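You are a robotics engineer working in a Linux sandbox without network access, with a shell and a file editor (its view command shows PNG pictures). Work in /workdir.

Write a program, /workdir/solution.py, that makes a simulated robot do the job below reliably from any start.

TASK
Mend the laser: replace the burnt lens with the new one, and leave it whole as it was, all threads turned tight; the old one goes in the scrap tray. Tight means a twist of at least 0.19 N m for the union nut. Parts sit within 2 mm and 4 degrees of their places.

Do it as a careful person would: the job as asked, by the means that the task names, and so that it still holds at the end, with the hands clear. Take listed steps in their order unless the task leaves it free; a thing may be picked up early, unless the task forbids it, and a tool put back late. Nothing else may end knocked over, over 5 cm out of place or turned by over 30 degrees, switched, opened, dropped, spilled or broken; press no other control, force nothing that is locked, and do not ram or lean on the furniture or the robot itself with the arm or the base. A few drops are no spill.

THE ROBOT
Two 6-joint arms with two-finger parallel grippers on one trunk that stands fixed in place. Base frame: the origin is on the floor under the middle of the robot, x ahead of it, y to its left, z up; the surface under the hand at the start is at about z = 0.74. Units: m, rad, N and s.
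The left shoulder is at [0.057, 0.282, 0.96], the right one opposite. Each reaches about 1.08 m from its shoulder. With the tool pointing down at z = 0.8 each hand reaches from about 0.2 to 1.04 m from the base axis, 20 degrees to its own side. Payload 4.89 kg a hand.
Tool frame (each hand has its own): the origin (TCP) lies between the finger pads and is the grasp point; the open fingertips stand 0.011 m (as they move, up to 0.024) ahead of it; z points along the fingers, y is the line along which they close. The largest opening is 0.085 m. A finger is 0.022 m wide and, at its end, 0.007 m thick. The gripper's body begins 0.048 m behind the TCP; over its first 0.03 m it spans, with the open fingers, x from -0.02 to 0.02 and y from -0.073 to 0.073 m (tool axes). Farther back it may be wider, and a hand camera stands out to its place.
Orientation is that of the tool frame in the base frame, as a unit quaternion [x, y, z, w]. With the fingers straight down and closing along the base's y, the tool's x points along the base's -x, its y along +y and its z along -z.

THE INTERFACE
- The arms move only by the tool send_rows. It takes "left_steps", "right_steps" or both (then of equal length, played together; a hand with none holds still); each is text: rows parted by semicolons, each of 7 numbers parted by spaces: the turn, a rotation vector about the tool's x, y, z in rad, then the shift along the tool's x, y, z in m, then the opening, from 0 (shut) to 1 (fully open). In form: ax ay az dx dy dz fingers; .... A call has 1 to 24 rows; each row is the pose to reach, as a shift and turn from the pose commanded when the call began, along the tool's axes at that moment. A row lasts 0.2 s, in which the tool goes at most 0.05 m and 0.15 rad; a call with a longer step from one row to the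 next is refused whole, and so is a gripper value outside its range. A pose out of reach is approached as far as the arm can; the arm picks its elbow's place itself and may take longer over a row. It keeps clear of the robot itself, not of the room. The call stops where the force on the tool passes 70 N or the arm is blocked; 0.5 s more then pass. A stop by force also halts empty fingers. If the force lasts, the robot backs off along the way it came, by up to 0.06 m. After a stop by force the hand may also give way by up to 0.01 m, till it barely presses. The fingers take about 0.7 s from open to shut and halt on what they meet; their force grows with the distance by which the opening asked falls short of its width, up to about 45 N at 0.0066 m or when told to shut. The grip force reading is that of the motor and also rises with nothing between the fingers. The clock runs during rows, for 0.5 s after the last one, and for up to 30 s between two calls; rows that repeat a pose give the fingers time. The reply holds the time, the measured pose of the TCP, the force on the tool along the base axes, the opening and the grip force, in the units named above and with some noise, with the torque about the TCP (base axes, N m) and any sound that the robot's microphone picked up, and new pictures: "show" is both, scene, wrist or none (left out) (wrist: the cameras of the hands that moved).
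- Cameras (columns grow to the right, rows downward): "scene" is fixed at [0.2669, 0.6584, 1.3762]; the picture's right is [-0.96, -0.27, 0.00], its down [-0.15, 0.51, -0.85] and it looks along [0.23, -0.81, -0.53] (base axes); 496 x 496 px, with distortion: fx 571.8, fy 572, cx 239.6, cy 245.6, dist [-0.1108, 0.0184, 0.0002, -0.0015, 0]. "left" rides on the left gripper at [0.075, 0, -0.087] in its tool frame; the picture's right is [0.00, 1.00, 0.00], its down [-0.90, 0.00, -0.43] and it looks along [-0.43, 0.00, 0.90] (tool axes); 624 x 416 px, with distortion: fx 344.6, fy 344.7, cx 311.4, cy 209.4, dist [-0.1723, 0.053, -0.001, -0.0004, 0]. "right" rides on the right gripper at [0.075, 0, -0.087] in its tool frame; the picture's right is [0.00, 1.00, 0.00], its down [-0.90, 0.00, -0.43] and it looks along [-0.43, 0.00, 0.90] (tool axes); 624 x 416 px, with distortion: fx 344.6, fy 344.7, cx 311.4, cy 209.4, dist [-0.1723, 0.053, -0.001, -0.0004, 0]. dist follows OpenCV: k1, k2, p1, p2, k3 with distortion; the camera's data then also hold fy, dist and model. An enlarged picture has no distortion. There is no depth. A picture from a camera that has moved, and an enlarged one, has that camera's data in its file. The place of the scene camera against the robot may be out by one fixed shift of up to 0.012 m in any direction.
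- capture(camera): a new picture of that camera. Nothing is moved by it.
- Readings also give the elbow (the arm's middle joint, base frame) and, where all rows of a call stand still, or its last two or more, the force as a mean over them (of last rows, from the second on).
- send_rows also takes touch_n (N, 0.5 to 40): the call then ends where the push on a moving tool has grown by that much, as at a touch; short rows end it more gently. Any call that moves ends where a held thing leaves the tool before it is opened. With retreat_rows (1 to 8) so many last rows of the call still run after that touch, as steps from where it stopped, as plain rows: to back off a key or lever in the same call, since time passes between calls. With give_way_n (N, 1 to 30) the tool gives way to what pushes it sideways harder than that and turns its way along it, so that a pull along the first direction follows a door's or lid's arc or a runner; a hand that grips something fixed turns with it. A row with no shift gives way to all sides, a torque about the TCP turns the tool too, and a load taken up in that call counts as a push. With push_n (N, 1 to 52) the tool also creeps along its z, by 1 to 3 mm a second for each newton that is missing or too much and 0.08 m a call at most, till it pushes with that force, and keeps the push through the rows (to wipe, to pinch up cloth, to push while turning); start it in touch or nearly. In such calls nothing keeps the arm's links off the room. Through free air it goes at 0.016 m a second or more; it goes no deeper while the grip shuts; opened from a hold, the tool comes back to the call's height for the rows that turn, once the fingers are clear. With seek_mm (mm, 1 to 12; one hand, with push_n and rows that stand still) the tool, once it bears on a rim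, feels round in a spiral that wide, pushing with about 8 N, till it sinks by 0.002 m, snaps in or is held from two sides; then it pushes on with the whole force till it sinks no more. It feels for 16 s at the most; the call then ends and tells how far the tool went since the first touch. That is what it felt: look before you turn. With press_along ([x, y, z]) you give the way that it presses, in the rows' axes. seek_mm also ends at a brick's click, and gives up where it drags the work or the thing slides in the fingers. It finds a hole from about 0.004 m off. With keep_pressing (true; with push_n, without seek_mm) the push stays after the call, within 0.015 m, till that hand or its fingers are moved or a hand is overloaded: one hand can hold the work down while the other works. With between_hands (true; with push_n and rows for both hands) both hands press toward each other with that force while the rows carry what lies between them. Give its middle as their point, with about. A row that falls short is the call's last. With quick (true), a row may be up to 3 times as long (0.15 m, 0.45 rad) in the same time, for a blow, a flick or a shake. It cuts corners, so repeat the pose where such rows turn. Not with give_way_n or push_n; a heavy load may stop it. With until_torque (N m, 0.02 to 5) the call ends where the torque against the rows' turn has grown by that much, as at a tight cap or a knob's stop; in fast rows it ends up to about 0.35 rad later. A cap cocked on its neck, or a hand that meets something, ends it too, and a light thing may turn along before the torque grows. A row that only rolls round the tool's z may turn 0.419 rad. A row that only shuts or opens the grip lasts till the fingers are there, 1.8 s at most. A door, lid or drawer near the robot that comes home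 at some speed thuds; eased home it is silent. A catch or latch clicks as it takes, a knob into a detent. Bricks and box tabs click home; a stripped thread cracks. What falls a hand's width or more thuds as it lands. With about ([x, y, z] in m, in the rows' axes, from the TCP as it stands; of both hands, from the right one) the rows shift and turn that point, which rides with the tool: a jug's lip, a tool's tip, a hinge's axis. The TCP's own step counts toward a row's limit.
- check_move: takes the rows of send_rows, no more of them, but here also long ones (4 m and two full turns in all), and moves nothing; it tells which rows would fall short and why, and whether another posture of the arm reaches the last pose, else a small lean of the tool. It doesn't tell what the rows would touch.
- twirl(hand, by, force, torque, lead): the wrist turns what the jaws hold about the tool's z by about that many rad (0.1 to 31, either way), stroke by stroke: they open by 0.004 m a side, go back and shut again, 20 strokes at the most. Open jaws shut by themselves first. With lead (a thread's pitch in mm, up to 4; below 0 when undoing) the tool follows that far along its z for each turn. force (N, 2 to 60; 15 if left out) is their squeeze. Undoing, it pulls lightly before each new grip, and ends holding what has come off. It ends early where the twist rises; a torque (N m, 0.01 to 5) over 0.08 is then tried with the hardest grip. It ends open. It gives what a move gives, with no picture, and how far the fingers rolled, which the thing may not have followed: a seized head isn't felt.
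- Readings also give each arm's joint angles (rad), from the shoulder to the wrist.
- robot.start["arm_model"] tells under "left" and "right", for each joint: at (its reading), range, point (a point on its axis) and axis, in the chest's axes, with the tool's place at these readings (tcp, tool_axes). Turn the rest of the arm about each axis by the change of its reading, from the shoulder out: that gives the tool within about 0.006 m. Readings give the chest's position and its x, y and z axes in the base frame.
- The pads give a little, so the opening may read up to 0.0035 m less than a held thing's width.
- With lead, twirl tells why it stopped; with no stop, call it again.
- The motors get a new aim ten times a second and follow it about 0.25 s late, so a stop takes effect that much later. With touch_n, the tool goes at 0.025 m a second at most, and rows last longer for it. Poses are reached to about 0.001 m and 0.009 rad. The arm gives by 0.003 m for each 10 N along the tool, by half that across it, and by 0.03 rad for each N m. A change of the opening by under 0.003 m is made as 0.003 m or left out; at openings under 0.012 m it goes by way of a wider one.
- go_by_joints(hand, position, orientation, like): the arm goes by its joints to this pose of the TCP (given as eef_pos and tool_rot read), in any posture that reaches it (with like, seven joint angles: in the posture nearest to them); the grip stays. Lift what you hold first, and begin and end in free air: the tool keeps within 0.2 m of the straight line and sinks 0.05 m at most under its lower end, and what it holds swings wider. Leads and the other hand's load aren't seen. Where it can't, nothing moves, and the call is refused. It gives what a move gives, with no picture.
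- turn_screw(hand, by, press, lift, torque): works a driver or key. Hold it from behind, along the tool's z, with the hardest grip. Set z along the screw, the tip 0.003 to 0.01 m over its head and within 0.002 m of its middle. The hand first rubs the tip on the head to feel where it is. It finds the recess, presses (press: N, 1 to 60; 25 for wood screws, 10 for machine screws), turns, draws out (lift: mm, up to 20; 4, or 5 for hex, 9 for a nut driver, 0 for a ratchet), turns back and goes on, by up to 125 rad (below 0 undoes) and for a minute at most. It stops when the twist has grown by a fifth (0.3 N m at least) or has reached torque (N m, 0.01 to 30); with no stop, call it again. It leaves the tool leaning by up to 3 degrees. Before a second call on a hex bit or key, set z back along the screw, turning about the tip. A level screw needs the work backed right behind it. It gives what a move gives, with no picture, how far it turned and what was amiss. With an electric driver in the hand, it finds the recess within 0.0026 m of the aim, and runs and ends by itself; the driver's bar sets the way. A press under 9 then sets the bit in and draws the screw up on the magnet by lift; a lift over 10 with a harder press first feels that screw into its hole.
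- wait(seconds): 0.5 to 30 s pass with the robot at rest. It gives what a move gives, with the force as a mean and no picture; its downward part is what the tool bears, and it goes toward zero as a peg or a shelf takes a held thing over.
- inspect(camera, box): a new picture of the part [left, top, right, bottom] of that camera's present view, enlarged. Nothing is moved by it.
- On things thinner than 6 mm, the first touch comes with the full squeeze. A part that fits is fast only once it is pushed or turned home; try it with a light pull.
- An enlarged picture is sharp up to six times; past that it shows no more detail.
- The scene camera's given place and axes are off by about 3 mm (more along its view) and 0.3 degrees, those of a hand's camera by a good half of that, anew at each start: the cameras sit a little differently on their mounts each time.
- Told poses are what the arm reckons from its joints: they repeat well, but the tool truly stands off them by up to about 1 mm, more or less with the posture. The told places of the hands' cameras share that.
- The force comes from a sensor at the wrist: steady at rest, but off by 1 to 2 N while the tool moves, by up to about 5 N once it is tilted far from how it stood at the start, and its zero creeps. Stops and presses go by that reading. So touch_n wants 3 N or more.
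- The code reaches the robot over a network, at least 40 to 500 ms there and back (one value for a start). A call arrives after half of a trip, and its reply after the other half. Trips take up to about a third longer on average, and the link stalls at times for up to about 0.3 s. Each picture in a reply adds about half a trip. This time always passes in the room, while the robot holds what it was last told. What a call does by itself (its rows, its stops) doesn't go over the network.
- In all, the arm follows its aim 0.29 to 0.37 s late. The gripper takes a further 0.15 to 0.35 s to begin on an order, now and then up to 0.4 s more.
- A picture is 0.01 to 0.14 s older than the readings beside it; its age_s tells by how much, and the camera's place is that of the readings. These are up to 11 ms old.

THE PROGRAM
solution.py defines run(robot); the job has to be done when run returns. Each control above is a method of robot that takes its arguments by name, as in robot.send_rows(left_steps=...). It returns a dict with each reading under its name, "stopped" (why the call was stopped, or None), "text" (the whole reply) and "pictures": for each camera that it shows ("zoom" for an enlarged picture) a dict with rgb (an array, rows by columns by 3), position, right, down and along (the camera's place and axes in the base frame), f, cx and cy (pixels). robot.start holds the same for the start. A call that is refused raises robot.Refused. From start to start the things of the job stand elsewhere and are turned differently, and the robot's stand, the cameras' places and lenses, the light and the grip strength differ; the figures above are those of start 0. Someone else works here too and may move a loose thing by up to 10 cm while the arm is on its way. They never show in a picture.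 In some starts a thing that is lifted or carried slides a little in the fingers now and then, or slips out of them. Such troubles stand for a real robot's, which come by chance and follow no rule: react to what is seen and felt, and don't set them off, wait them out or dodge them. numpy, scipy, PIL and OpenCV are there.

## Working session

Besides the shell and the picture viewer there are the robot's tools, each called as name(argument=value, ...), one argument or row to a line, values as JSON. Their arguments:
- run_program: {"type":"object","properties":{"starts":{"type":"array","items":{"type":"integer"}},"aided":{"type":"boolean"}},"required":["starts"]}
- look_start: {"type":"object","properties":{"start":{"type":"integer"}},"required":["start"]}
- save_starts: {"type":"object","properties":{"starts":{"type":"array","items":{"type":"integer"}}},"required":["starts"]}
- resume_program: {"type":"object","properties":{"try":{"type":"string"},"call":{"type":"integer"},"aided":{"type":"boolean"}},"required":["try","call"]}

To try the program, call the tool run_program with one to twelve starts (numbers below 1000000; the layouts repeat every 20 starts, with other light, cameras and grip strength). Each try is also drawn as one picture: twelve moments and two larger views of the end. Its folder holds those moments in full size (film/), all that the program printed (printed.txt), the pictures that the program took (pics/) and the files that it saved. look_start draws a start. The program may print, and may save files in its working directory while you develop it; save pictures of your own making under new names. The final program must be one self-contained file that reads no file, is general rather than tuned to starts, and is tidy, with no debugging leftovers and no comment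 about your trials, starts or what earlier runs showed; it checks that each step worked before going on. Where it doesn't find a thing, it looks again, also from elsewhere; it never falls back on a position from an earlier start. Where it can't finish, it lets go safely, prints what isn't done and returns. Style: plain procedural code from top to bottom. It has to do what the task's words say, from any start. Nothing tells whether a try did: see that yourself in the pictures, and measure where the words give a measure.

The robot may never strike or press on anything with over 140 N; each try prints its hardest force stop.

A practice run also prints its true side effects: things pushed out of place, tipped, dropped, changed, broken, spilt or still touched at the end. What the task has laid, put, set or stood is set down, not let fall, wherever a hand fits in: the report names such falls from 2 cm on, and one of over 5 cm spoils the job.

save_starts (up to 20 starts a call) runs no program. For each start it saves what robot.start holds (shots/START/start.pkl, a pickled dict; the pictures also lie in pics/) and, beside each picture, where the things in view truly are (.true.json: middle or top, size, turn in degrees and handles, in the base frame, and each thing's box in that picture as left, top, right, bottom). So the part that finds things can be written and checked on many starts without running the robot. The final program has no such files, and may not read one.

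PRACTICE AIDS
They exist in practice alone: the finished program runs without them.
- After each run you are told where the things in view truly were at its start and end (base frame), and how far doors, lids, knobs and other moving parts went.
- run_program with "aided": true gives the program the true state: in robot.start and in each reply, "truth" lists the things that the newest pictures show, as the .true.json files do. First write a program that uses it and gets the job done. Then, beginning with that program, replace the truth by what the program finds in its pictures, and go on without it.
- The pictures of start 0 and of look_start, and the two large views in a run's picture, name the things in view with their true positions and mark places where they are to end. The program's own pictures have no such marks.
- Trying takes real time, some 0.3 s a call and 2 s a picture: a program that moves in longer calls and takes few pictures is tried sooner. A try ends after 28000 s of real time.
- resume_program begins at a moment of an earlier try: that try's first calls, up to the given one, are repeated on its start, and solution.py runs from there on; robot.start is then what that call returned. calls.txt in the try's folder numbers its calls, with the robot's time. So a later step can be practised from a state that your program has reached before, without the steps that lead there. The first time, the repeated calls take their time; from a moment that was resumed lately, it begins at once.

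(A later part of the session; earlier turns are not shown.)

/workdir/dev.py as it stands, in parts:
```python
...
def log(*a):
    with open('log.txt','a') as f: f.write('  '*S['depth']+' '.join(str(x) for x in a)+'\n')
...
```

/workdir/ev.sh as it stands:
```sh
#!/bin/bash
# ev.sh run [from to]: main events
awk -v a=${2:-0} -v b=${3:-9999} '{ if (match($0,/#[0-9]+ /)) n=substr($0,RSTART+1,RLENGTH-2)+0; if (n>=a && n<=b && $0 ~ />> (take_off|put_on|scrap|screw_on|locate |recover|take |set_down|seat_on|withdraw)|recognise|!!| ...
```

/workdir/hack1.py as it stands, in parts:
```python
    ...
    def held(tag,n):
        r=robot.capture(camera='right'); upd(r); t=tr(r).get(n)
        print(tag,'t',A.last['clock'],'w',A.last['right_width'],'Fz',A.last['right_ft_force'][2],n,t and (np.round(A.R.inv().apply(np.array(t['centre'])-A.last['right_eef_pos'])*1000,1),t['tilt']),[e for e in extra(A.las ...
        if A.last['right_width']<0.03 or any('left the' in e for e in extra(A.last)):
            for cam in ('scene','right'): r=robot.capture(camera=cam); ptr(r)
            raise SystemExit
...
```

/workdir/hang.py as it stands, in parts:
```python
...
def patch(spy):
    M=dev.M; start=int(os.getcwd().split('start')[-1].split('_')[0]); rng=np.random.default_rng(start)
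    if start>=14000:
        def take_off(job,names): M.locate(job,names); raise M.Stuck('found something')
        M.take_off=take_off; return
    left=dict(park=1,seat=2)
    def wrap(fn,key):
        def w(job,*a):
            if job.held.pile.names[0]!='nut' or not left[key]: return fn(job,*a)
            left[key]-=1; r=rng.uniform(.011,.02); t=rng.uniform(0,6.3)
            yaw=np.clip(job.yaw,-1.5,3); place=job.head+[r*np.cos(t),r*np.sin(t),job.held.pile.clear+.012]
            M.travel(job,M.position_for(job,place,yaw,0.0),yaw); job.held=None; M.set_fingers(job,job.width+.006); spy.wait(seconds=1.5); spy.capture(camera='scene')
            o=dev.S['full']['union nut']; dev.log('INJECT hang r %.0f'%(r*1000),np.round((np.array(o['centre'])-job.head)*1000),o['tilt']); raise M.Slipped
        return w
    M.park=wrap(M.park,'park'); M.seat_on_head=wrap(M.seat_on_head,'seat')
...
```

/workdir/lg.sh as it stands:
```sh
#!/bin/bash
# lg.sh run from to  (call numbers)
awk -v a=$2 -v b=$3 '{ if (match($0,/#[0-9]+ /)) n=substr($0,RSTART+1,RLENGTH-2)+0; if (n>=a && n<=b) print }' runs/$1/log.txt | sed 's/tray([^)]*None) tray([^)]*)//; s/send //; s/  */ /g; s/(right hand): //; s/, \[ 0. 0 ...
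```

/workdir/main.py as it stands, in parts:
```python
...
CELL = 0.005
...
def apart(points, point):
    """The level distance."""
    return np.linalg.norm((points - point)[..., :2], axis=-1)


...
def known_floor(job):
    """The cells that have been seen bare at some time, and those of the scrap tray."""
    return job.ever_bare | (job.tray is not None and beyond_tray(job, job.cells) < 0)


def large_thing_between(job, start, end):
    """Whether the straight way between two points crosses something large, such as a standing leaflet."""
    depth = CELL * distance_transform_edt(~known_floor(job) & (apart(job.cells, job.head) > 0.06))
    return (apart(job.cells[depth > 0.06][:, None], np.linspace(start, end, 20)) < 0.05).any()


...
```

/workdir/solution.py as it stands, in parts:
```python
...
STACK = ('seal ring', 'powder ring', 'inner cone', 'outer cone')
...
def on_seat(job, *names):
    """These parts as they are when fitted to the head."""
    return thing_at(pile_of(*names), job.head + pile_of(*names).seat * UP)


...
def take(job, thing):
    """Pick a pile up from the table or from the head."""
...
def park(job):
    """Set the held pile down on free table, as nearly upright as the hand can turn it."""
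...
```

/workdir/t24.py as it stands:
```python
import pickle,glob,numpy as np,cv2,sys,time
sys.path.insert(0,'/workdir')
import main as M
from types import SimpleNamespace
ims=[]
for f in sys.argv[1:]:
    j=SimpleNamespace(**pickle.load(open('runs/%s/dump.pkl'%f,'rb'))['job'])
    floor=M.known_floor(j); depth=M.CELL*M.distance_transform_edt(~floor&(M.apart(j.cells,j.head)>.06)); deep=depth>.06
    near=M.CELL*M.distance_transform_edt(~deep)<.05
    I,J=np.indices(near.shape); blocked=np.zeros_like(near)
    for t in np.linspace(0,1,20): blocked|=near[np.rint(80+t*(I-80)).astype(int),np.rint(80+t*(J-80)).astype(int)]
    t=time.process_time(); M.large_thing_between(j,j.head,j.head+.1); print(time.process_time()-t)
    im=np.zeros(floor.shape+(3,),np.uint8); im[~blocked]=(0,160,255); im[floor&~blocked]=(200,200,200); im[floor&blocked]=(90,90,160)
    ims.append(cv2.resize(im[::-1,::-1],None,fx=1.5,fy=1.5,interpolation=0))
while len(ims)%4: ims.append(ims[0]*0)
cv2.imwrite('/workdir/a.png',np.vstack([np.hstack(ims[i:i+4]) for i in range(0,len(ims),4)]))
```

View /workdir/a.png

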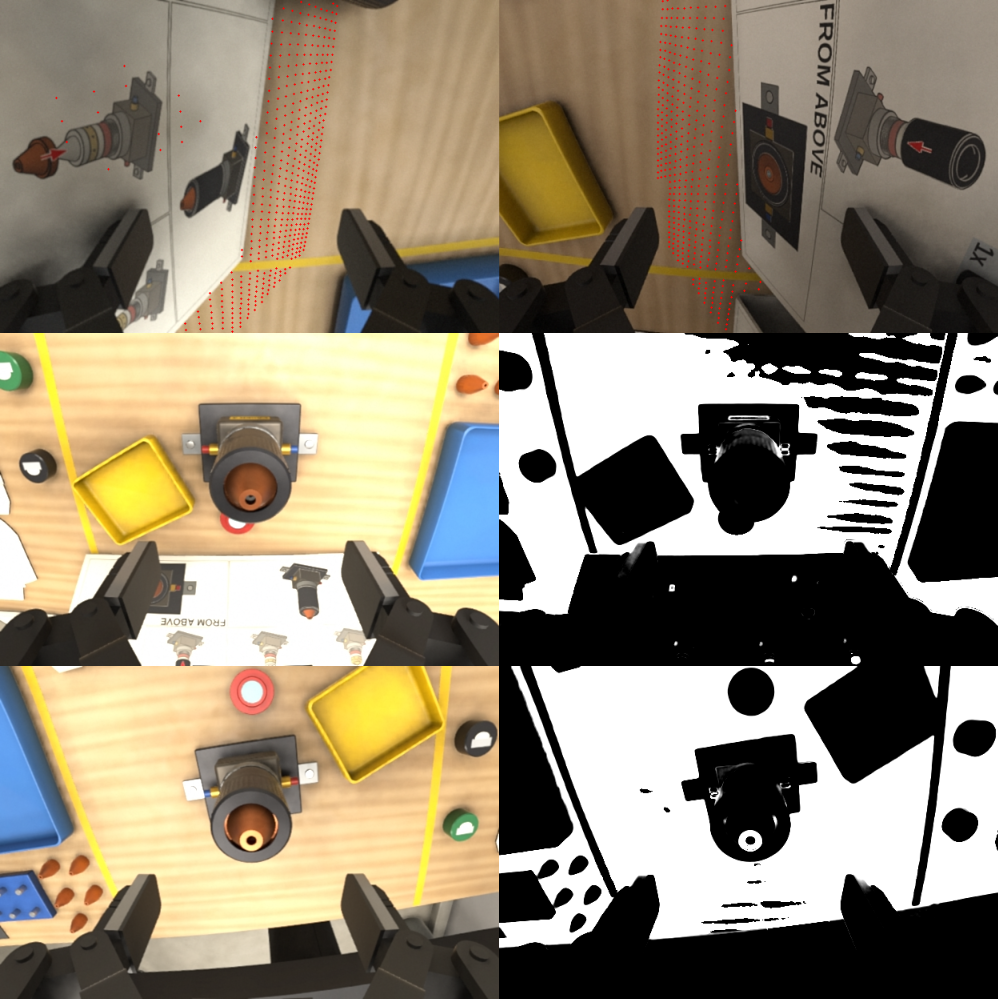

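```bash
cd /workdir && python t24.py 033_start13001 033_start13005 033_start13007 033_start14003 033_start14012 032_start11004 032_start12006 032_start11006 | head -1
```

```text
0.010483351999999946
```

View /workdir/a.png

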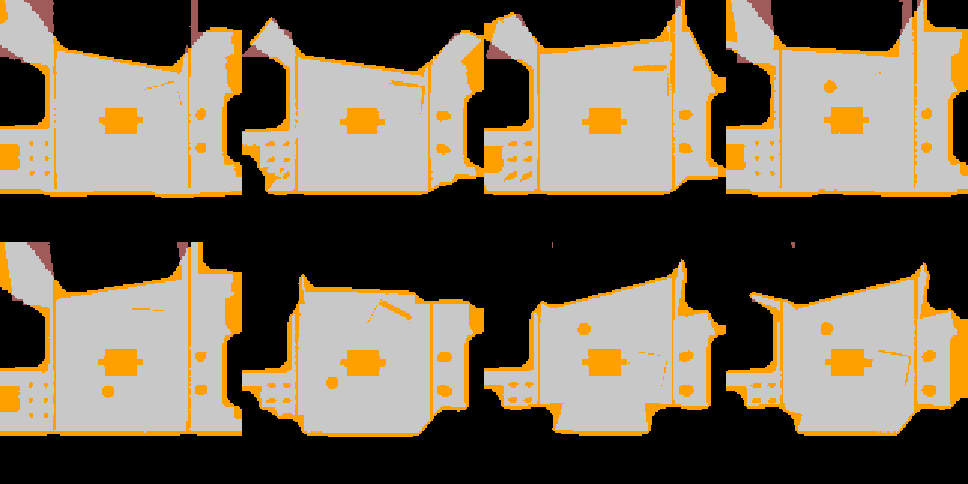

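```bash
cd /workdir && python - <<'E'
s=open('main.py').read()
def rep(a,b,n=1):
    global s
    assert s.count(a)==n,(s.count(a),a)
    s=s.replace(a,b)
rep('''    """Whether the straight way between two points crosses something large, such as a standing leaflet."""
    depth = CELL * distance_transform_edt(~known_floor(job) & (apart(job.cells, job.head) > 0.06))
    return (apart(job.cells[depth > 0.06][:, None], np.linspace(start, end, 20)) < 0.05).any()
''','''    """Whether the straight way between two points grazes something large, such as a standing leaflet, or ends on it."""
    depth = CELL * distance_transform_edt(~known_floor(job) & (apart(job.cells, job.head) > 0.06))
    way = np.linspace(start, end, 20)
    return (apart(job.cells[depth > 0.06][:, None], way) < np.minimum(0.05 + 0.6 * apart(way, end), 0.1)).any()
''')
open('main.py','w').write(s)
s=open('t24.py').read()
rep("blocked|=near[np.rint(80+t*(I-80)).astype(int),np.rint(80+t*(J-80)).astype(int)]","blocked|=dist[np.rint(80+t*(I-80)).astype(int),np.rint(80+t*(J-80)).astype(int)]<np.minimum(.05+.6*(1-t)*.005*np.hypot(I-80,J-80),.1)")
rep("near=M.CELL*M.distance_transform_edt(~deep)<.05","dist=M.CELL*M.distance_transform_edt(~deep); near=dist<.05")
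open('t24.py','w').write(s)
E
awk 'length>120{print FILENAME": "FNR}' main.py; python t24.py 033_start13001 033_start13005 033_start13007 033_start14003 033_start14012 032_start11004 032_start12006 032_start11006 | head -1
```

```text
0.015200247999999972
```

View /workdir/a.png

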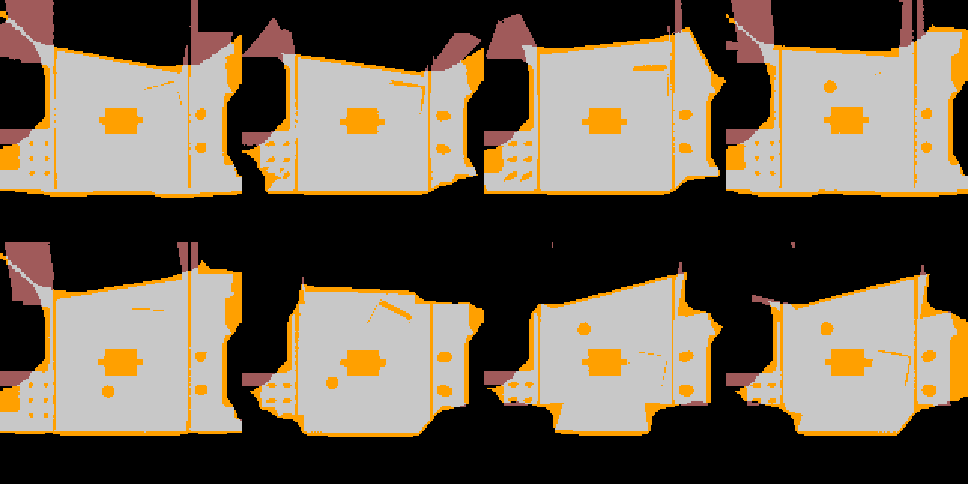

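```bash
cd /workdir && python - <<'E'
s=open('hang.py').read()
s=s.replace("    if start>=14000:\n","""    if start>=15000:
        seat=M.seat_on_head; st=[]
        def seat_on_head(job):
            if job.held.pile.names[0]!='nut' or st: return seat(job)
            st.append(1); M.park(job); names=M.STACK[2+start%2:]
            M.take(job,M.on_seat(job,*names)); M.park(job); job.loose.pop(names[0]); dev.log('INJECT cones off',names); raise M.Slipped
        M.seat_on_head=seat_on_head; return
    if start>=14000:
""")
open('hang.py','w').write(s)
E
printf "import sys\nsys.path.insert(0,'/workdir')\nfrom hang import run\n" > solution.py; python -c "import main"
```

```text
(no output)
```

run_program(
  starts=[14000,14004,14005,14008,15002,15013],
)

```text
start 14000: the program ran to its end; ended at 359 s after 236 calls; force stops 0; side effects: none; picture: runs/034_start14000/film.png
truly, at the start (base frame, m): new lens middle [0.573, 0.05, 0.748], turned 166.0 degrees; outer cone middle [0.48, 0.065, 0.876], turned -90.0 degrees; union nut middle [0.48, 0.065, 0.839], turned -90.0 degrees; scrap tray top [0.536, -0.076, 0.744], turned 117.0 degrees; blue tray middle [0.555, 0.408, 0.757], turned -90.0 degrees; black sample mount middle [0.5, -0.2, 0.75], turned -90.0 degrees; nozzle tip middle [0.405, 0.312, 0.756], turned 90.0 degrees; nozzle tip middle [0.405, 0.362, 0.756], turned 90.0 degrees; sample box left back ear middle [0.549, -0.289, 0.741], turned to 0.0 degrees (shut 90.0, open 0.0); scrap tray middle [0.536, -0.076, 0.752], turned -63.0 degrees; green sample mount middle [0.39, -0.2, 0.75], turned -90.0 degrees; nozzle tip middle [0.355, 0.312, 0.756], turned 90.0 degrees; sample box left side middle [0.453, -0.289, 0.741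], turned to 0.0 degrees (shut 90.0, open 0.0); nozzle tip middle [0.355, 0.362, 0.756], turned 90.0 degrees; sample box left lid wing middle [0.643, -0.298, 0.741], turned to 0.0 degrees (shut 90.0, open 0.0); nozzle tip middle [0.305, 0.312, 0.756], turned 90.0 degrees
truly, at the end (base frame, m): new lens middle [0.573, 0.05, 0.748], turned 166.0 degrees; outer cone middle [0.48, 0.065, 0.876], turned -90.0 degrees; union nut middle [0.48, 0.065, 0.839], turned -90.0 degrees; scrap tray top [0.536, -0.076, 0.744], turned 117.0 degrees; head leaflet middle [0.73, 0.038, 0.873], turned -89.0 degrees; scrap tray middle [0.536, -0.076, 0.752], turned -63.0 degrees; black sample mount middle [0.5, -0.2, 0.75], turned -90.0 degrees; green sample mount middle [0.39, -0.2, 0.75], turned -90.0 degrees; nozzle tip middle [0.405, 0.362, 0.756], turned 90.0 degrees; blue tray middle [0.555, 0.408, 0.757], turned -90.0 degrees; nozzle tip middle [0.355, 0.362, 0.756], turned 90.0 degrees; nozzle tip middle [0.405, 0.312, 0.756], turned 90.0 degrees; nozzle tip middle [0.305, 0.362, 0.756], turned 90.0 degrees; nozzle tip middle [0.355, 0.312, 0.756], turned 90.0 degrees
truly, parts that move: sample box left back ear turns from 90 (shut) to 0 (open) degrees: 0 at the start, 0 to 0 on the way, 0 at the end; sample box left side turns from 90 (shut) to 0 (open) degrees: 0 at the start, 0 to 0 on the way, 0 at the end; sample box left lid wing turns from 90 (shut) to 0 (open) degrees: 0 at the start, 0 to 0 on the way, 0 at the end; sample box left front ear turns from 90 (shut) to 0 (open) degrees: 0 at the start, 0 to 0 on the way, 0 at the end; sample box back wall turns from 90 (shut) to 0 (open) degrees: -0 at the start, -0 to -0 on the way, -0 at the end; sample box lid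 turns from 90 (shut) to 0 (open) degrees: 0 at the start, 0 to 0 on the way, 0 at the end; sample box lid flap turns from 90 (shut) to 0 (open) degrees: 0 at the start, 0 to 0 on the way, 0 at the end; sample box right lid wing turns from 90 (shut) to 0 (open) degrees: 0 at the start, 0 to 0 on the way, 0 at the end
Stopped: the nut was not found. Not done: unscrew the nut; take the rings and cones off; put the burnt lens in the scrap tray; fit the new lens; put the rings and cones back; put the nut back; tighten the nut.

start 14004: the program ran to its end; ended at 396 s after 253 calls; force stops 0; side effects: none; picture: runs/034_start14004/film.png
truly, at the start (base frame, m): new lens middle [0.414, 0.016, 0.748], turned 164.0 degrees; outer cone middle [0.48, -0.085, 0.876], turned -90.0 degrees; union nut middle [0.48, -0.085, 0.839], turned -90.0 degrees; scrap tray top [0.612, -0.166, 0.744], turned 62.0 degrees; black sample mount middle [0.5, -0.35, 0.75], turned -90.0 degrees; scrap tray middle [0.612, -0.166, 0.752], turned -118.0 degrees; sample box left back ear middle [0.549, -0.439, 0.741], turned to 0.0 degrees (shut 90.0, open 0.0); green sample mount middle [0.39, -0.35, 0.75], turned -90.0 degrees; sample box left lid wing middle [0.643, -0.448, 0.741], turned to 0.0 degrees (shut 90.0, open 0.0); sample box left side middle [0.453, -0.439, 0.741], turned to 0.0 degrees (shut 90.0, open 0.0); blue tray middle [0.555, 0.258, 0.757], turned -90.0 degrees; nozzle tip middle [0.405, 0.162, 0.756], turned 90.0 degrees; nozzle tip middle [0.405, 0.212, 0.756], turned 90.0 degrees; head leaflet middle [0.804, -0.106, 0.873], turned -92.0 degrees; nozzle tip middle [0.355, 0.162, 0.756], turned 90.0 degrees; nozzle tip middle [0.355, 0.212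, 0.756], turned 90.0 degrees
truly, at the end (base frame, m): new lens middle [0.414, 0.016, 0.748], turned 164.0 degrees; outer cone middle [0.48, -0.085, 0.876], turned -90.0 degrees; union nut middle [0.48, -0.085, 0.839], turned -90.0 degrees; scrap tray top [0.612, -0.166, 0.744], turned 62.0 degrees; head leaflet middle [0.804, -0.106, 0.873], turned -92.0 degrees; scrap tray middle [0.612, -0.166, 0.752], turned -118.0 degrees; black sample mount middle [0.5, -0.35, 0.75], turned -90.0 degrees; sample box left lid wing middle [0.643, -0.448, 0.741], turned to 0.0 degrees (shut 90.0, open 0.0); sample box left back ear middle [0.549, -0.439, 0.741], turned to 0.0 degrees (shut 90.0, open 0.0)
truly, parts that move: sample box left back ear turns from 90 (shut) to 0 (open) degrees: 0 at the start, 0 to 0 on the way, 0 at the end; sample box left lid wing turns from 90 (shut) to 0 (open) degrees: 0 at the start, 0 to 0 on the way, 0 at the end; sample box left side turns from 90 (shut) to 0 (open) degrees: 0 at the start, 0 to 0 on the way, 0 at the end; sample box left front ear turns from 90 (shut) to 0 (open) degrees: 0 at the start, 0 to 0 on the way, 0 at the end; sample box back wall turns from 90 (shut) to 0 (open) degrees: -0 at the start, -0 to -0 on the way, -0 at the end; sample box lid turns from 90 (shut) to 0 (open) degrees: 0 at the start, 0 to 0 on the way, 0 at the end; sample box lid flap turns from 90 (shut) to 0 (open) degrees: 0 at the start, 0 to 0 on the way, 0 at the end; sample box front wall turns from 90 (shut) to 0 (open) degrees: -0 at the start, -0 to -0 on the way, -0 at the end
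Stopped: the nut was not found. Not done: unscrew the nut; take the rings and cones off; put the burnt lens in the scrap tray; fit the new lens; put the rings and cones back; put the nut back; tighten the nut.

start 14005: the program ran to its end; ended at 335 s after 206 calls; force stops 0; side effects: none; picture: runs/034_start14005/film.png
truly, at the start (base frame, m): new lens middle [0.342, -0.055, 0.748], turned -134.0 degrees; inner cone middle [0.43, 0.065, 0.867], turned -90.0 degrees; outer cone middle [0.43, 0.065, 0.876], turned -90.0 degrees; union nut middle [0.43, 0.065, 0.839], turned -90.0 degrees; scrap tray top [0.502, -0.073, 0.744], turned 81.0 degrees; scrap tray middle [0.502, -0.073, 0.752], turned -99.0 degrees; black sample mount middle [0.45, -0.2, 0.75], turned -90.0 degrees; head leaflet middle [0.704, 0.057, 0.873], turned -98.0 degrees; sample box left back ear middle [0.499, -0.289, 0.741], turned to 0.0 degrees (shut 90.0, open 0.0); sample box left lid wing middle [0.593, -0.298, 0.741], turned to 0.0 degrees (shut 90.0, open 0.0); green sample mount middle [0.34, -0.2, 0.75], turned -90.0 degrees; sample box left side middle [0.403, -0.289, 0.741], turned to 0.0 degrees (shut 90.0, open 0.0); nozzle tip middle [0.355, 0.312, 0.756], turned 90.0 degrees; sample box back wall middle [0.5, -0.4, 0.741], turned to -0.0 degrees (shut 90.0, open 0.0); sample box lid middle [0.591, -0.4, 0.741], turned to 0.0 degrees (shut 90.0, open 0.0); blue tray middle [0.505, 0.408, 0.757], turned -90.0 degrees
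truly, at the end (base frame, m): inner cone middle [0.43, 0.065, 0.867], turned -90.0 degrees; outer cone middle [0.43, 0.065, 0.876], turned -90.0 degrees; union nut middle [0.43, 0.065, 0.839], turned -90.0 degrees; scrap tray top [0.502, -0.073, 0.744], turned 81.0 degrees; head leaflet middle [0.704, 0.057, 0.873], turned -98.0 degrees; scrap tray middle [0.502, -0.073, 0.752], turned -99.0 degrees; blue tray middle [0.505, 0.408, 0.757], turned -90.0 degrees; nozzle tip middle [0.355, 0.312, 0.756], turned 90.0 degrees; nozzle tip middle [0.355, 0.362, 0.756], turned 90.0 degrees; nozzle tip middle [0.305, 0.312, 0.756], turned 90.0 degrees; nozzle tip middle [0.305, 0.362, 0.756], turned 90.0 degrees; black sample mount middle [0.45, -0.2, 0.75], turned -90.0 degrees; nozzle tip middle [0.255, 0.362, 0.756], turned 90.0 degrees; nozzle tip middle [0.255, 0.312, 0.756], turned 90.0 degrees
truly, parts that move: sample box left back ear turns from 90 (shut) to 0 (open) degrees: 0 at the start, 0 to 0 on the way, 0 at the end; sample box left lid wing turns from 90 (shut) to 0 (open) degrees: 0 at the start, 0 to 0 on the way, 0 at the end; sample box left side turns from 90 (shut) to 0 (open) degrees: 0 at the start, 0 to 0 on the way, 0 at the end; sample box back wall turns from 90 (shut) to 0 (open) degrees: -0 at the start, -0 to -0 on the way, -0 at the end; sample box lid turns from 90 (shut) to 0 (open) degrees: 0 at the start, 0 to 0 on the way, 0 at the end; sample box left front ear turns from 90 (shut) to 0 (open) degrees: 0 at the start, 0 to 0 on the way, 0 at the end; sample box front wall turns from 90 (shut) to 0 (open) degrees: -0 at the start, -0 to -0 on the way, -0 at the end; sample box wall top turns from 90 (shut) to 0 (open) degrees: 0 at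 the start, 0 to 0 on the way, 0 at the end
Stopped: the nut was not found. Not done: unscrew the nut; take the rings and cones off; put the burnt lens in the scrap tray; fit the new lens; put the rings and cones back; put the nut back; tighten the nut.

start 14008: the program ran to its end; ended at 439 s after 231 calls; force stops 0; side effects: none; picture: runs/034_start14008/film.png
truly, at the start (base frame, m): new lens middle [0.464, 0.175, 0.748], turned 11.0 degrees; outer cone middle [0.43, 0.015, 0.876], turned -90.0 degrees; union nut middle [0.43, 0.015, 0.839], turned -90.0 degrees; scrap tray top [0.534, -0.134, 0.744], turned 65.0 degrees; blue tray middle [0.505, 0.358, 0.757], turned -90.0 degrees; black sample mount middle [0.45, -0.25, 0.75], turned -90.0 degrees; sample box left back ear middle [0.499, -0.339, 0.741], turned to 0.0 degrees (shut 90.0, open 0.0); scrap tray middle [0.534, -0.134, 0.752], turned -115.0 degrees; nozzle tip middle [0.355, 0.262, 0.756], turned 90.0 degrees; nozzle tip middle [0.355, 0.312, 0.756], turned 90.0 degrees; sample box left side middle [0.403, -0.339, 0.741], turned to 0.0 degrees (shut 90.0, open 0.0); sample box left lid wing middle [0.593, -0.348, 0.741], turned to 0.0 degrees (shut 90.0, open 0.0); green sample mount middle [0.34, -0.25, 0.75], turned -90.0 degrees; nozzle tip middle [0.305, 0.262, 0.756], turned 90.0 degrees; nozzle tip middle [0.305, 0.312, 0.756], turned 90.0 degrees; sample box back wall middle [0.5, -0.45, 0.741], turned to -0.0 degrees (shut 90.0, open 0.0)
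truly, at the end (base frame, m): new lens middle [0.464, 0.175, 0.748], turned 11.0 degrees; outer cone middle [0.43, 0.015, 0.876], turned -90.0 degrees; union nut middle [0.43, 0.015, 0.839], turned -90.0 degrees; scrap tray top [0.534, -0.134, 0.744], turned 65.0 degrees; green sample mount middle [0.34, -0.25, 0.75], turned -90.0 degrees; black sample mount middle [0.45, -0.25, 0.75], turned -90.0 degrees; scrap tray middle [0.534, -0.134, 0.752], turned -115.0 degrees; sample box left side middle [0.403, -0.339, 0.741], turned to 0.0 degrees (shut 90.0, open 0.0); sample box left front ear middle [0.306, -0.339, 0.741], turned to 0.0 degrees (shut 90.0, open 0.0); sample box left back ear middle [0.499, -0.339, 0.741], turned to 0.0 degrees (shut 90.0, open 0.0); blue tray middle [0.505, 0.358, 0.757], turned -90.0 degrees; nozzle tip middle [0.355, 0.312, 0.756], turned 90.0 degrees; sample box middle [0.403, -0.45, 0.741], turned -90.0 degrees; sample box left lid wing middle [0.593, -0.348, 0.741], turned to 0.0 degrees (shut 90.0, open 0.0); sample box front wall middle [0.307, -0.45, 0.741], turned to -0.0 degrees (shut 90.0, open 0.0); sample box wall top middle [0.284, -0.45, 0.741], turned to 0.0 degrees (shut 90.0, open 0.0)
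truly, parts that move: sample box left back ear turns from 90 (shut) to 0 (open) degrees: 0 at the start, 0 to 0 on the way, 0 at the end; sample box left side turns from 90 (shut) to 0 (open) degrees: 0 at the start, 0 to 0 on the way, 0 at the end; sample box left lid wing turns from 90 (shut) to 0 (open) degrees: 0 at the start, 0 to 0 on the way, 0 at the end; sample box back wall turns from 90 (shut) to 0 (open) degrees: -0 at the start, -0 to -0 on the way, -0 at the end; sample box lid turns from 90 (shut) to 0 (open) degrees: 0 at the start, 0 to 0 on the way, 0 at the end; sample box left front ear turns from 90 (shut) to 0 (open) degrees: 0 at the start, 0 to 0 on the way, 0 at the end; sample box lid flap turns from 90 (shut) to 0 (open) degrees: 0 at the start, 0 to 0 on the way, 0 at the end; sample box front wall turns from 90 (shut) to 0 (open) degrees: -0 at the start, -0 to -0 on the way, -0 at the end
Stopped: the nut was not found. Not done: unscrew the nut; take the rings and cones off; put the burnt lens in the scrap tray; fit the new lens; put the rings and cones back; put the nut back; tighten the nut.

start 15002: the program ran to its end; ended at 384 s after 230 calls; force stops 0; side effects: lab leaflet was pushed out of place; hd burnt was dropped, not set down; picture: runs/034_start15002/film.png
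truly, at the start (base frame, m): new lens middle [0.418, 0.096, 0.748], turned -71.0 degrees; outer cone middle [0.43, -0.035, 0.876], turned -90.0 degrees; union nut middle [0.43, -0.035, 0.839], turned -90.0 degrees; scrap tray top [0.5, -0.183, 0.744], turned 65.0 degrees; blue tray middle [0.505, 0.308, 0.757], turned -90.0 degrees; sample box left back ear middle [0.499, -0.389, 0.741], turned to 0.0 degrees (shut 90.0, open 0.0); black sample mount middle [0.45, -0.3, 0.75], turned -90.0 degrees; sample box left lid wing middle [0.593, -0.398, 0.741], turned to 0.0 degrees (shut 90.0, open 0.0); nozzle tip middle [0.355, 0.212, 0.756], turned 90.0 degrees; nozzle tip middle [0.355, 0.262, 0.756], turned 90.0 degrees; sample box left side middle [0.403, -0.389, 0.741], turned to 0.0 degrees (shut 90.0, open 0.0); sample box back wall middle [0.5, -0.5, 0.741], turned to -0.0 degrees (shut 90.0, open 0.0); scrap tray middle [0.5, -0.183, 0.752], turned -115.0 degrees; sample box lid middle [0.591, -0.5, 0.741], turned to 0.0 degrees (shut 90.0, open 0.0); nozzle tip middle [0.305, 0.212, 0.756], turned 90.0 degrees; head leaflet middle [0.723, -0.049, 0.873], turned -96.0 degrees
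truly, at the end (base frame, m): new lens middle [0.418, 0.096, 0.748], turned -71.0 degrees; seal ring middle [0.522, 0.074, 0.747], turned -90.0 degrees; powder ring middle [0.522, 0.074, 0.758], turned -90.0 degrees; inner cone middle [0.522, 0.074, 0.78], turned -90.0 degrees; outer cone middle [0.522, 0.074, 0.789], turned -90.0 degrees; union nut middle [0.553, -0.03, 0.775], turned 83.0 degrees; burnt lens middle [0.522, -0.137, 0.752], turned -79.0 degrees; scrap tray top [0.53, -0.172, 0.744], turned 90.0 degrees; scrap tray middle [0.53, -0.172, 0.752], turned -90.0 degrees; black sample mount middle [0.45, -0.3, 0.75], turned -90.0 degrees; sample box left back ear middle [0.499, -0.389, 0.741], turned to 0.0 degrees (shut 90.0, open 0.0); sample box left lid wing middle [0.593, -0.398, 0.741], turned to 0.0 degrees (shut 90.0, open 0.0); sample box left side middle [0.403, -0.389, 0.741], turned to 0.0 degrees (shut 90.0, open 0.0); blue tray middle [0.505, 0.308, 0.757], turned -90.0 degrees; head leaflet middle [0.885, -0.05, 0.873], turned -86.0 degrees; nozzle tip middle [0.355, 0.262, 0.756], turned 90.0 degrees
truly, parts that move: sample box left back ear turns from 90 (shut) to 0 (open) degrees: 0 at the start, 0 to 0 on the way, 0 at the end; sample box left lid wing turns from 90 (shut) to 0 (open) degrees: 0 at the start, 0 to 0 on the way, 0 at the end; sample box left side turns from 90 (shut) to 0 (open) degrees: 0 at the start, 0 to 0 on the way, 0 at the end; sample box back wall turns from 90 (shut) to 0 (open) degrees: -0 at the start, -0 to -0 on the way, -0 at the end; sample box lid turns from 90 (shut) to 0 (open) degrees: 0 at the start, 0 to 0 on the way, 0 at the end; sample box lid flap turns from 90 (shut) to 0 (open) degrees: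 0 at the start, 0 to 0 on the way, 0 at the end; sample box right lid wing turns from 90 (shut) to 0 (open) degrees: 0 at the start, 0 to 0 on the way, 0 at the end; sample box left front ear turns from 90 (shut) to 0 (open) degrees: 0 at the start, 0 to 0 on the way, 0 at the end
Stopped: the scrap tray was not found. Not done: put the burnt lens in the scrap tray; fit the new lens; put the rings and cones back; put the nut back; tighten the nut.

start 15013: the program ran to its end; ended at 795 s after 473 calls; force stops 0; side effects: tip tipped; tip was pushed out of place; picture: runs/034_start15013/film.png
truly, at the start (base frame, m): new lens middle [0.359, 0.138, 0.748], turned -152.0 degrees; outer cone middle [0.48, 0.065, 0.876], turned -90.0 degrees; union nut middle [0.48, 0.065, 0.839], turned -90.0 degrees; scrap tray top [0.593, -0.087, 0.744], turned 69.0 degrees; blue tray middle [0.555, 0.408, 0.757], turned -90.0 degrees; black sample mount middle [0.5, -0.2, 0.75], turned -90.0 degrees; scrap tray middle [0.593, -0.087, 0.752], turned -111.0 degrees; nozzle tip middle [0.405, 0.362, 0.756], turned 90.0 degrees; nozzle tip middle [0.405, 0.312, 0.756], turned 90.0 degrees; nozzle tip middle [0.355, 0.362, 0.756], turned 90.0 degrees; nozzle tip middle [0.355, 0.312, 0.756], turned 90.0 degrees; green sample mount middle [0.39, -0.2, 0.75], turned -90.0 degrees; sample box left back ear middle [0.549, -0.289, 0.741], turned to 0.0 degrees (shut 90.0, open 0.0); sample box left side middle [0.453, -0.289, 0.741], turned to 0.0 degrees (shut 90.0, open 0.0); sample box left lid wing middle [0.643, -0.298, 0.741], turned to 0.0 degrees (shut 90.0, open 0.0); nozzle tip middle [0.305, 0.362, 0.756], turned 90.0 degrees
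truly, at the end (base frame, m): new lens middle [0.48, 0.065, 0.823], turned -152.0 degrees; inner cone middle [0.48, 0.065, 0.867], turned -90.0 degrees; outer cone middle [0.48, 0.065, 0.876], turned -90.0 degrees; union nut middle [0.48, 0.065, 0.839], turned -177.0 degrees; burnt lens middle [0.592, -0.087, 0.752], turned -98.0 degrees; scrap tray top [0.593, -0.087, 0.744], turned 69.0 degrees; scrap tray middle [0.593, -0.087, 0.752], turned -111.0 degrees; nozzle tip middle [0.405, 0.312, 0.756], turned 90.0 degrees; head leaflet middle [0.808, 0.087, 0.873], turned -88.0 degrees; black sample mount middle [0.5, -0.2, 0.75], turned -90.0 degrees; nozzle tip middle [0.405, 0.362, 0.756], turned 90.0 degrees; blue tray middle [0.555, 0.408, 0.757], turned -90.0 degrees; nozzle tip middle [0.355, 0.363, 0.756], turned 91.0 degrees; green sample mount middle [0.39, -0.2, 0.75], turned -90.0 degrees; nozzle tip middle [0.348, 0.344, 0.75], turned 68.0 degrees; nozzle tip middle [0.305, 0.362, 0.756], turned 90.0 degrees
truly, parts that move: sample box left back ear turns from 90 (shut) to 0 (open) degrees: 0 at the start, 0 to 0 on the way, 0 at the end; sample box left side turns from 90 (shut) to 0 (open) degrees: 0 at the start, 0 to 0 on the way, 0 at the end; sample box left lid wing turns from 90 (shut) to 0 (open) degrees: 0 at the start, 0 to 0 on the way, 0 at the end; sample box left front ear turns from 90 (shut) to 0 (open) degrees: 0 at the start, 0 to 0 on the way, 0 at the end; sample box back wall turns from 90 (shut) to 0 (open) degrees: -0 at the start, -0 to -0 on the way, -0 at the end; sample box lid turns from 90 (shut) to 0 (open) degrees: 0 at the start, 0 to 0 on the way, 0 at the end; sample box lid flap turns from 90 (shut) to 0 (open)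 degrees: 0 at the start, 0 to 0 on the way, 0 at the end; sample box front wall turns from 90 (shut) to 0 (open) degrees: -0 at the start, -0 to -0 on the way, -0 at the end
The nut is on its seat and tight at 0.42 N m.
The laser is mended.
```

```bash
cd /workdir && cp v/main_v6.py solution.py; grep -n -e 'parking_pose' -e 'left the tool' -e 'INJECT' -e 'heard' runs/034_start15013/log.txt | sed 's/  */ /g' | cut -c1-190; ./ev.sh 034_start15013 255 420 | grep recognise | cut -c1-120; echo; ./lg.sh 034_start15002 118 185 150 | grep -v -e fit_rims -e '>> \(reach\|lift\|let_go\)' | sed 's/ Tz [-0-9.]*//; s/ g [0-9.]*//'
```

```text
104: << parking_pose ([589. 115.3 739.8], 1.640) cpu0.2
147: << parking_pose ([514. 205.3 739.8], 0.138) cpu0.2
368: << parking_pose ([514. 205.3 739.8], -0.304) cpu0.2
370: #231 t352.4 send n6 p [589.1 116. 927.9] F [-0.2, -0.2, -0.3] Tz -0.05 w 0.0069 g 2.2 stopped in row 5 (right hand): the held thing left the tool; the commanded pose is now the measured
429: << parking_pose ([514. 205.3 739.8], -0.443) cpu0.6
433: #271 t410.4 send n6 p [523.1 201.7 832.7] F [0.0, 0.3, 0.7] Tz 0.0 w 0.0044 g 1.0 heard: thud|stopped in row 6 (right hand): the held thing left the tool; the commanded pose is now the 
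519: << parking_pose ([604. 85.3 739.8], -1.306) cpu0.6
556: << parking_pose ([544. 190.3 739.8], -0.499) cpu0.5
593: << parking_pose ([604. 70.3 739.8], 1.438) cpu0.2
259 << recognise n18 <nut foot [602.4 139.9 769.4] tilt 90 hd 60> merit 0.162 pic56
281 << recognise n17 None merit 0.000 pic60
286 << recognise n1 None merit 0.000 pic62
291 << recognise n4 <seal+powder+inner+outer foot [479.9 65. 826.2] tilt 0 hd 0> merit 0.219 pic64
299 << recognise n18 None merit 0.000 pic67
305 << recognise n18 None merit 0.000 pic69
312 << recognise n18 None merit 0.000 pic71
322 << recognise n18 <nut foot [299.3 186.1 769.2] tilt 90 hd 135> merit 0.169 pic74
344 << recognise n18 <nut foot [569. 76.3 768.1] tilt 90 hd 15> merit 0.178 pic77
368 << recognise n18 <nut foot [576. 173.8 767.8] tilt 90 hd 151> merit 0.205 pic80
394 << recognise n18 <nut foot [603.6 68.2 739.4] tilt 0 hd 0> merit 0.263 pic84
418 << recognise n1 <nut foot [479.9 65. 808.1] tilt 0 hd 0> merit 0.232 pic89

 #119 t214.0 n12 p [430.4 -35.2 920.2] F [0.7, -0.3, 0.7] w 0.0853 
 << recognise n1 None merit 0.000 pic22
>> take_off (seal ring, powder ring, inner cone, outer cone)
 >> take <seal+powder+inner+outer foot [430.5 -35.2 826.9] tilt 0 hd 0>
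 << choose_grip (-0.001, 0.000, 0.044)
 #121 t215.9 n2 p [430.4 -35.2 920.2] F [0.9, -0.5, 0.7] w 0.0623 
 #122 t216.8 n1 p [430.3 -35. 929.6] F [1.8, 0.1, 0.3] w 0.0623 
 #123 t217.8 n1 p [430.3 -35.3 925.4] F [1.1, 0.3, 0.8] w 0.0623 
 #124 t218.8 n1 p [430.1 -35.1 917.5] F [0.7, 0.0, 0.5] w 0.0623 
 #125 t222.3 {'touch_n': 5} n14 p [430.6 -35.3 851.7] F [1.2, 0.0, 0.8] w 0.0623 
 << reach_for <seal+powder+inner+outer foot [430.5 -35.2 826.9] tilt 0 hd 0>
 #126 t224.6 n2 p [430.5 -35.3 851.8] F [1.2, 0.0, 0.7] w 0.0441 
 #127 t225.9 n3 p [430.2 -35.3 867.7] F [1.0, 0.0, -3.4] w 0.0441 
 << look_at_load True foot [-0.6 -0. 24.9] tilt 0.0
 >> park 
 << parking_pose ([523.2 74.3 739.9], -0.000)
 >> set_down [523.2 74.3 739.9] -0.000 0.000
 #129 t228.8 n6 p [522.2 74.6 867.2] F [0.8, -0.4, -3.1] w 0.0441 
 #130 t230.1 n3 p [522.1 74.3 794.3] F [1.0, -0.2, -2.4] w 0.0441 
 << look_at_load True foot [-0.7 -0. 24.5] tilt 0.0
 #132 t232.8 {'touch_n': 4} n7 p [522.4 74.4 769.8] F [0.5, 0.3, -2.4] w 0.0441 
 #133 t235.2 {'touch_n': 4} n20 p [522.7 74.2 765. ] F [1.3, 0.3, -1.0] w 0.0441 stopped in row 9 TOUCH
 #134 t236.5 n2 p [522.8 74.2 765. ] F [1.3, 0.4, 1.2] w 0.0484 
 #135 t238.1 n2 p [522.7 74.2 765. ] F [1.2, 0.3, 1.1] w 0.0583 
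 #136 t239.9 n5 p [522.3 73.9 836.6] F [1.4, -0.4, 0.0] w 0.0583 
 << set_down True
 >> find_on_head (seal ring, powder ring, inner cone, outer cone)
 #137 t241.4 n2 p [522.3 73.8 836.6] F [1.2, -0.3, -0.2] w 0.0853 
 #138 t242.8 n3 p [522.2 73.9 929.6] F [0.8, -0.4, 0.2] w 0.0853 
 #139 t244.4 n4 p [429.4 -35.1 937.2] F [0.6, 0.7, 0.1] w 0.0853 
 #140 t245.4 n1 p [429.5 -34.9 937.3] F [0.8, 0.6, 0.5] w 0.0853 
 #142 t248.8 n12 p [430.2 -35.3 938.2] F [1.3, 0.5, 0.0] w 0.0853 
 << recognise n4 None merit 0.000 pic26
>> scrap (burnt lens)
 >> find_on_head (burnt lens)
 #144 t250.2 n2 p [430.2 -35.3 938.3] F [1.2, 0.8, 0.3] w 0.0853 
 #145 t251.3 n2 p [430.9 -34.7 875.9] F [0.8, 0.0, 1.0] w 0.0853 
 #147 t254.7 n12 p [430.5 -35.1 876.1] F [0.7, 0.2, 0.3] w 0.0853 
 << recognise n1 <burnt foot [430.6 -35.1 815.2] tilt 0 hd 0> merit 0.180 pic28
 << find_on_head <burnt foot [430.6 -35.1 815.2] tilt 0 hd 0>
 >> take <burnt foot [430.6 -35.1 815.2] tilt 0 hd 0>
 << choose_grip (-0.001, 0.000, 0.044)
 #149 t257.1 n2 p [430.6 -35.1 876.1] F [0.9, 0.3, 0.7] w 0.0623 
 #150 t258.3 n2 p [430.5 -35.3 930. ] F [0.4, 0.0, 0.3] w 0.0623 
 #151 t259.3 n1 p [430.5 -35.3 929.9] F [0.5, 0.0, 0.0] w 0.0623 
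 #152 t260.4 n2 p [430.7 -35.2 863.4] F [0.4, 0.2, 0.5] w 0.0623 
 #153 t261.4 n1 p [430.6 -35.3 860.9] F [0.8, 0.5, 1.0] w 0.0623 
 #154 t263.2 {'touch_n': 5} n5 p [430.5 -35.3 839.4] F [0.3, 0.0, 1.2] w 0.0623 
 << reach_for <burnt foot [430.6 -35.1 815.2] tilt 0 hd 0>
 #155 t265.6 n2 p [430.5 -35.3 839.5] F [0.5, 0.0, 0.8] w 0.0441 
 #156 t266.8 n2 p [430.4 -35.6 854.9] F [0.9, 0.0, -0.5] w 0.0441 
 << look_at_load True foot [-0.2 -0. 24.5] tilt 0.1
 >> locate_tray 
 #158 t269.6 n7 p [ 507.2 -180.4 910.1] F [0.7, 0.8, 0.1] w 0.0136 heard: thud|stopped in row 7 the held thing left the tool; the comman
 !! locate_tray Slipped 
 >> recover 
 #159 t271.2 n2 p [ 507.2 -180.4 910.1] F [1.0, 0.5, 0.3] w 0.018 
 #160 t273.1 n2 p [ 507.2 -180.4 910.1] F [0.9, 0.8, 0.4] w 0.0708 
 #161 t274.1 n1 p [ 506.9 -180.3 929.8] F [0.6, 0.0, -0.7] w 0.0708 
 #162 t276.1 n6 p [ 430.4 -34.9 1070.8] F [1.2, 0.2, -0.2] w 0.0708 
 << spot_tray ([ 504.2 -205.7 739.9], -0.050)
 >> find_on_head (burnt lens)
 #164 t277.9 n2 p [ 430.6 -35. 1070.7] F [1.5, -0.1, -0.3] w 0.0853 
 #165 t279.7 n5 p [430.5 -35.6 876.1] F [1.3, 0.4, 0.7] w 0.0853 
 #167 t283.1 n12 p [430.6 -35.5 875.9] F [0.8, 0.6, 1.0] w 0.0853 
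 << recognise n1 None merit 0.000 pic32
 >> locate (burnt lens)
 #169 t284.4 n2 p [430.4 -35.7 929.9] F [1.0, -0.3, 0.0] w 0.0853 
 #170 t287.6 n12 p [ 430.2 -35.2 1069.8] F [0.6, 0.3, -0.5] w 0.0853 
 << blobs ((burnt lens, [ 508.2 -145.7 739.9]))
 #172 t289.1 n2 p [ 430.3 -35.3 1069.7] F [0.8, 0.3, 0.0] w 0.0853 
 #173 t290.9 n5 p [ 508.3 -145.9 929.7] F [0.9, 0.6, 0.8] w 0.0853 
 #174 t292.1 n2 p [ 507.7 -146. 859.2] F [0.8, -0.3, 0.4] w 0.0853 
 #175 t293.0 n1 p [ 507.8 -146. 859.5] F [0.7, -0.3, 0.4] w 0.0853 
 #177 t296.4 n12 p [ 508.2 -146. 860.1] F [1.0, 0.6, 0.4] w 0.0853 
 << recognise n18 <burnt foot [ 510.4 -147.8 742.7] tilt 0 hd 0> merit 0.152 pic35
 << locate <burnt foot [ 510.4 -147.8 742.7] tilt 0 hd 0>
 >> take <burnt foot [ 510.4 -147.8 742.7] tilt 0 hd 0>
 << choose_grip (-0.300, 0.000, 0.044)
 #179 t299.9 n2 p [ 508.1 -145.9 860. ] F [0.6, 0.5, 0.5] w 0.0623 
 #180 t301.0 n2 p [ 508.2 -146.1 930.9] F [0.9, 0.3, -0.5] w 0.0623 
 #181 t303.8 n10 p [ 510.1 -147.6 929.7] F [0.4, 0.7, 0.0] w 0.0623 
 #182 t305.4 n4 p [ 510.6 -147.7 791.1] F [0.8, 0.6, 0.5] w 0.0623 
 #184 t306.6 n1 p [ 511.2 -147.6 788.4] F [0.2, -0.1, 0.6] w 0.0623 
 #185 t308.4 {'touch_n': 5} n5 p [ 511.5 -147.4 767.8] F [0.8, 0.2, 1.2] w 0.0623 
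 << reach_for <burnt foot [ 511. -147.8 742.7] tilt 0 hd 0>
```

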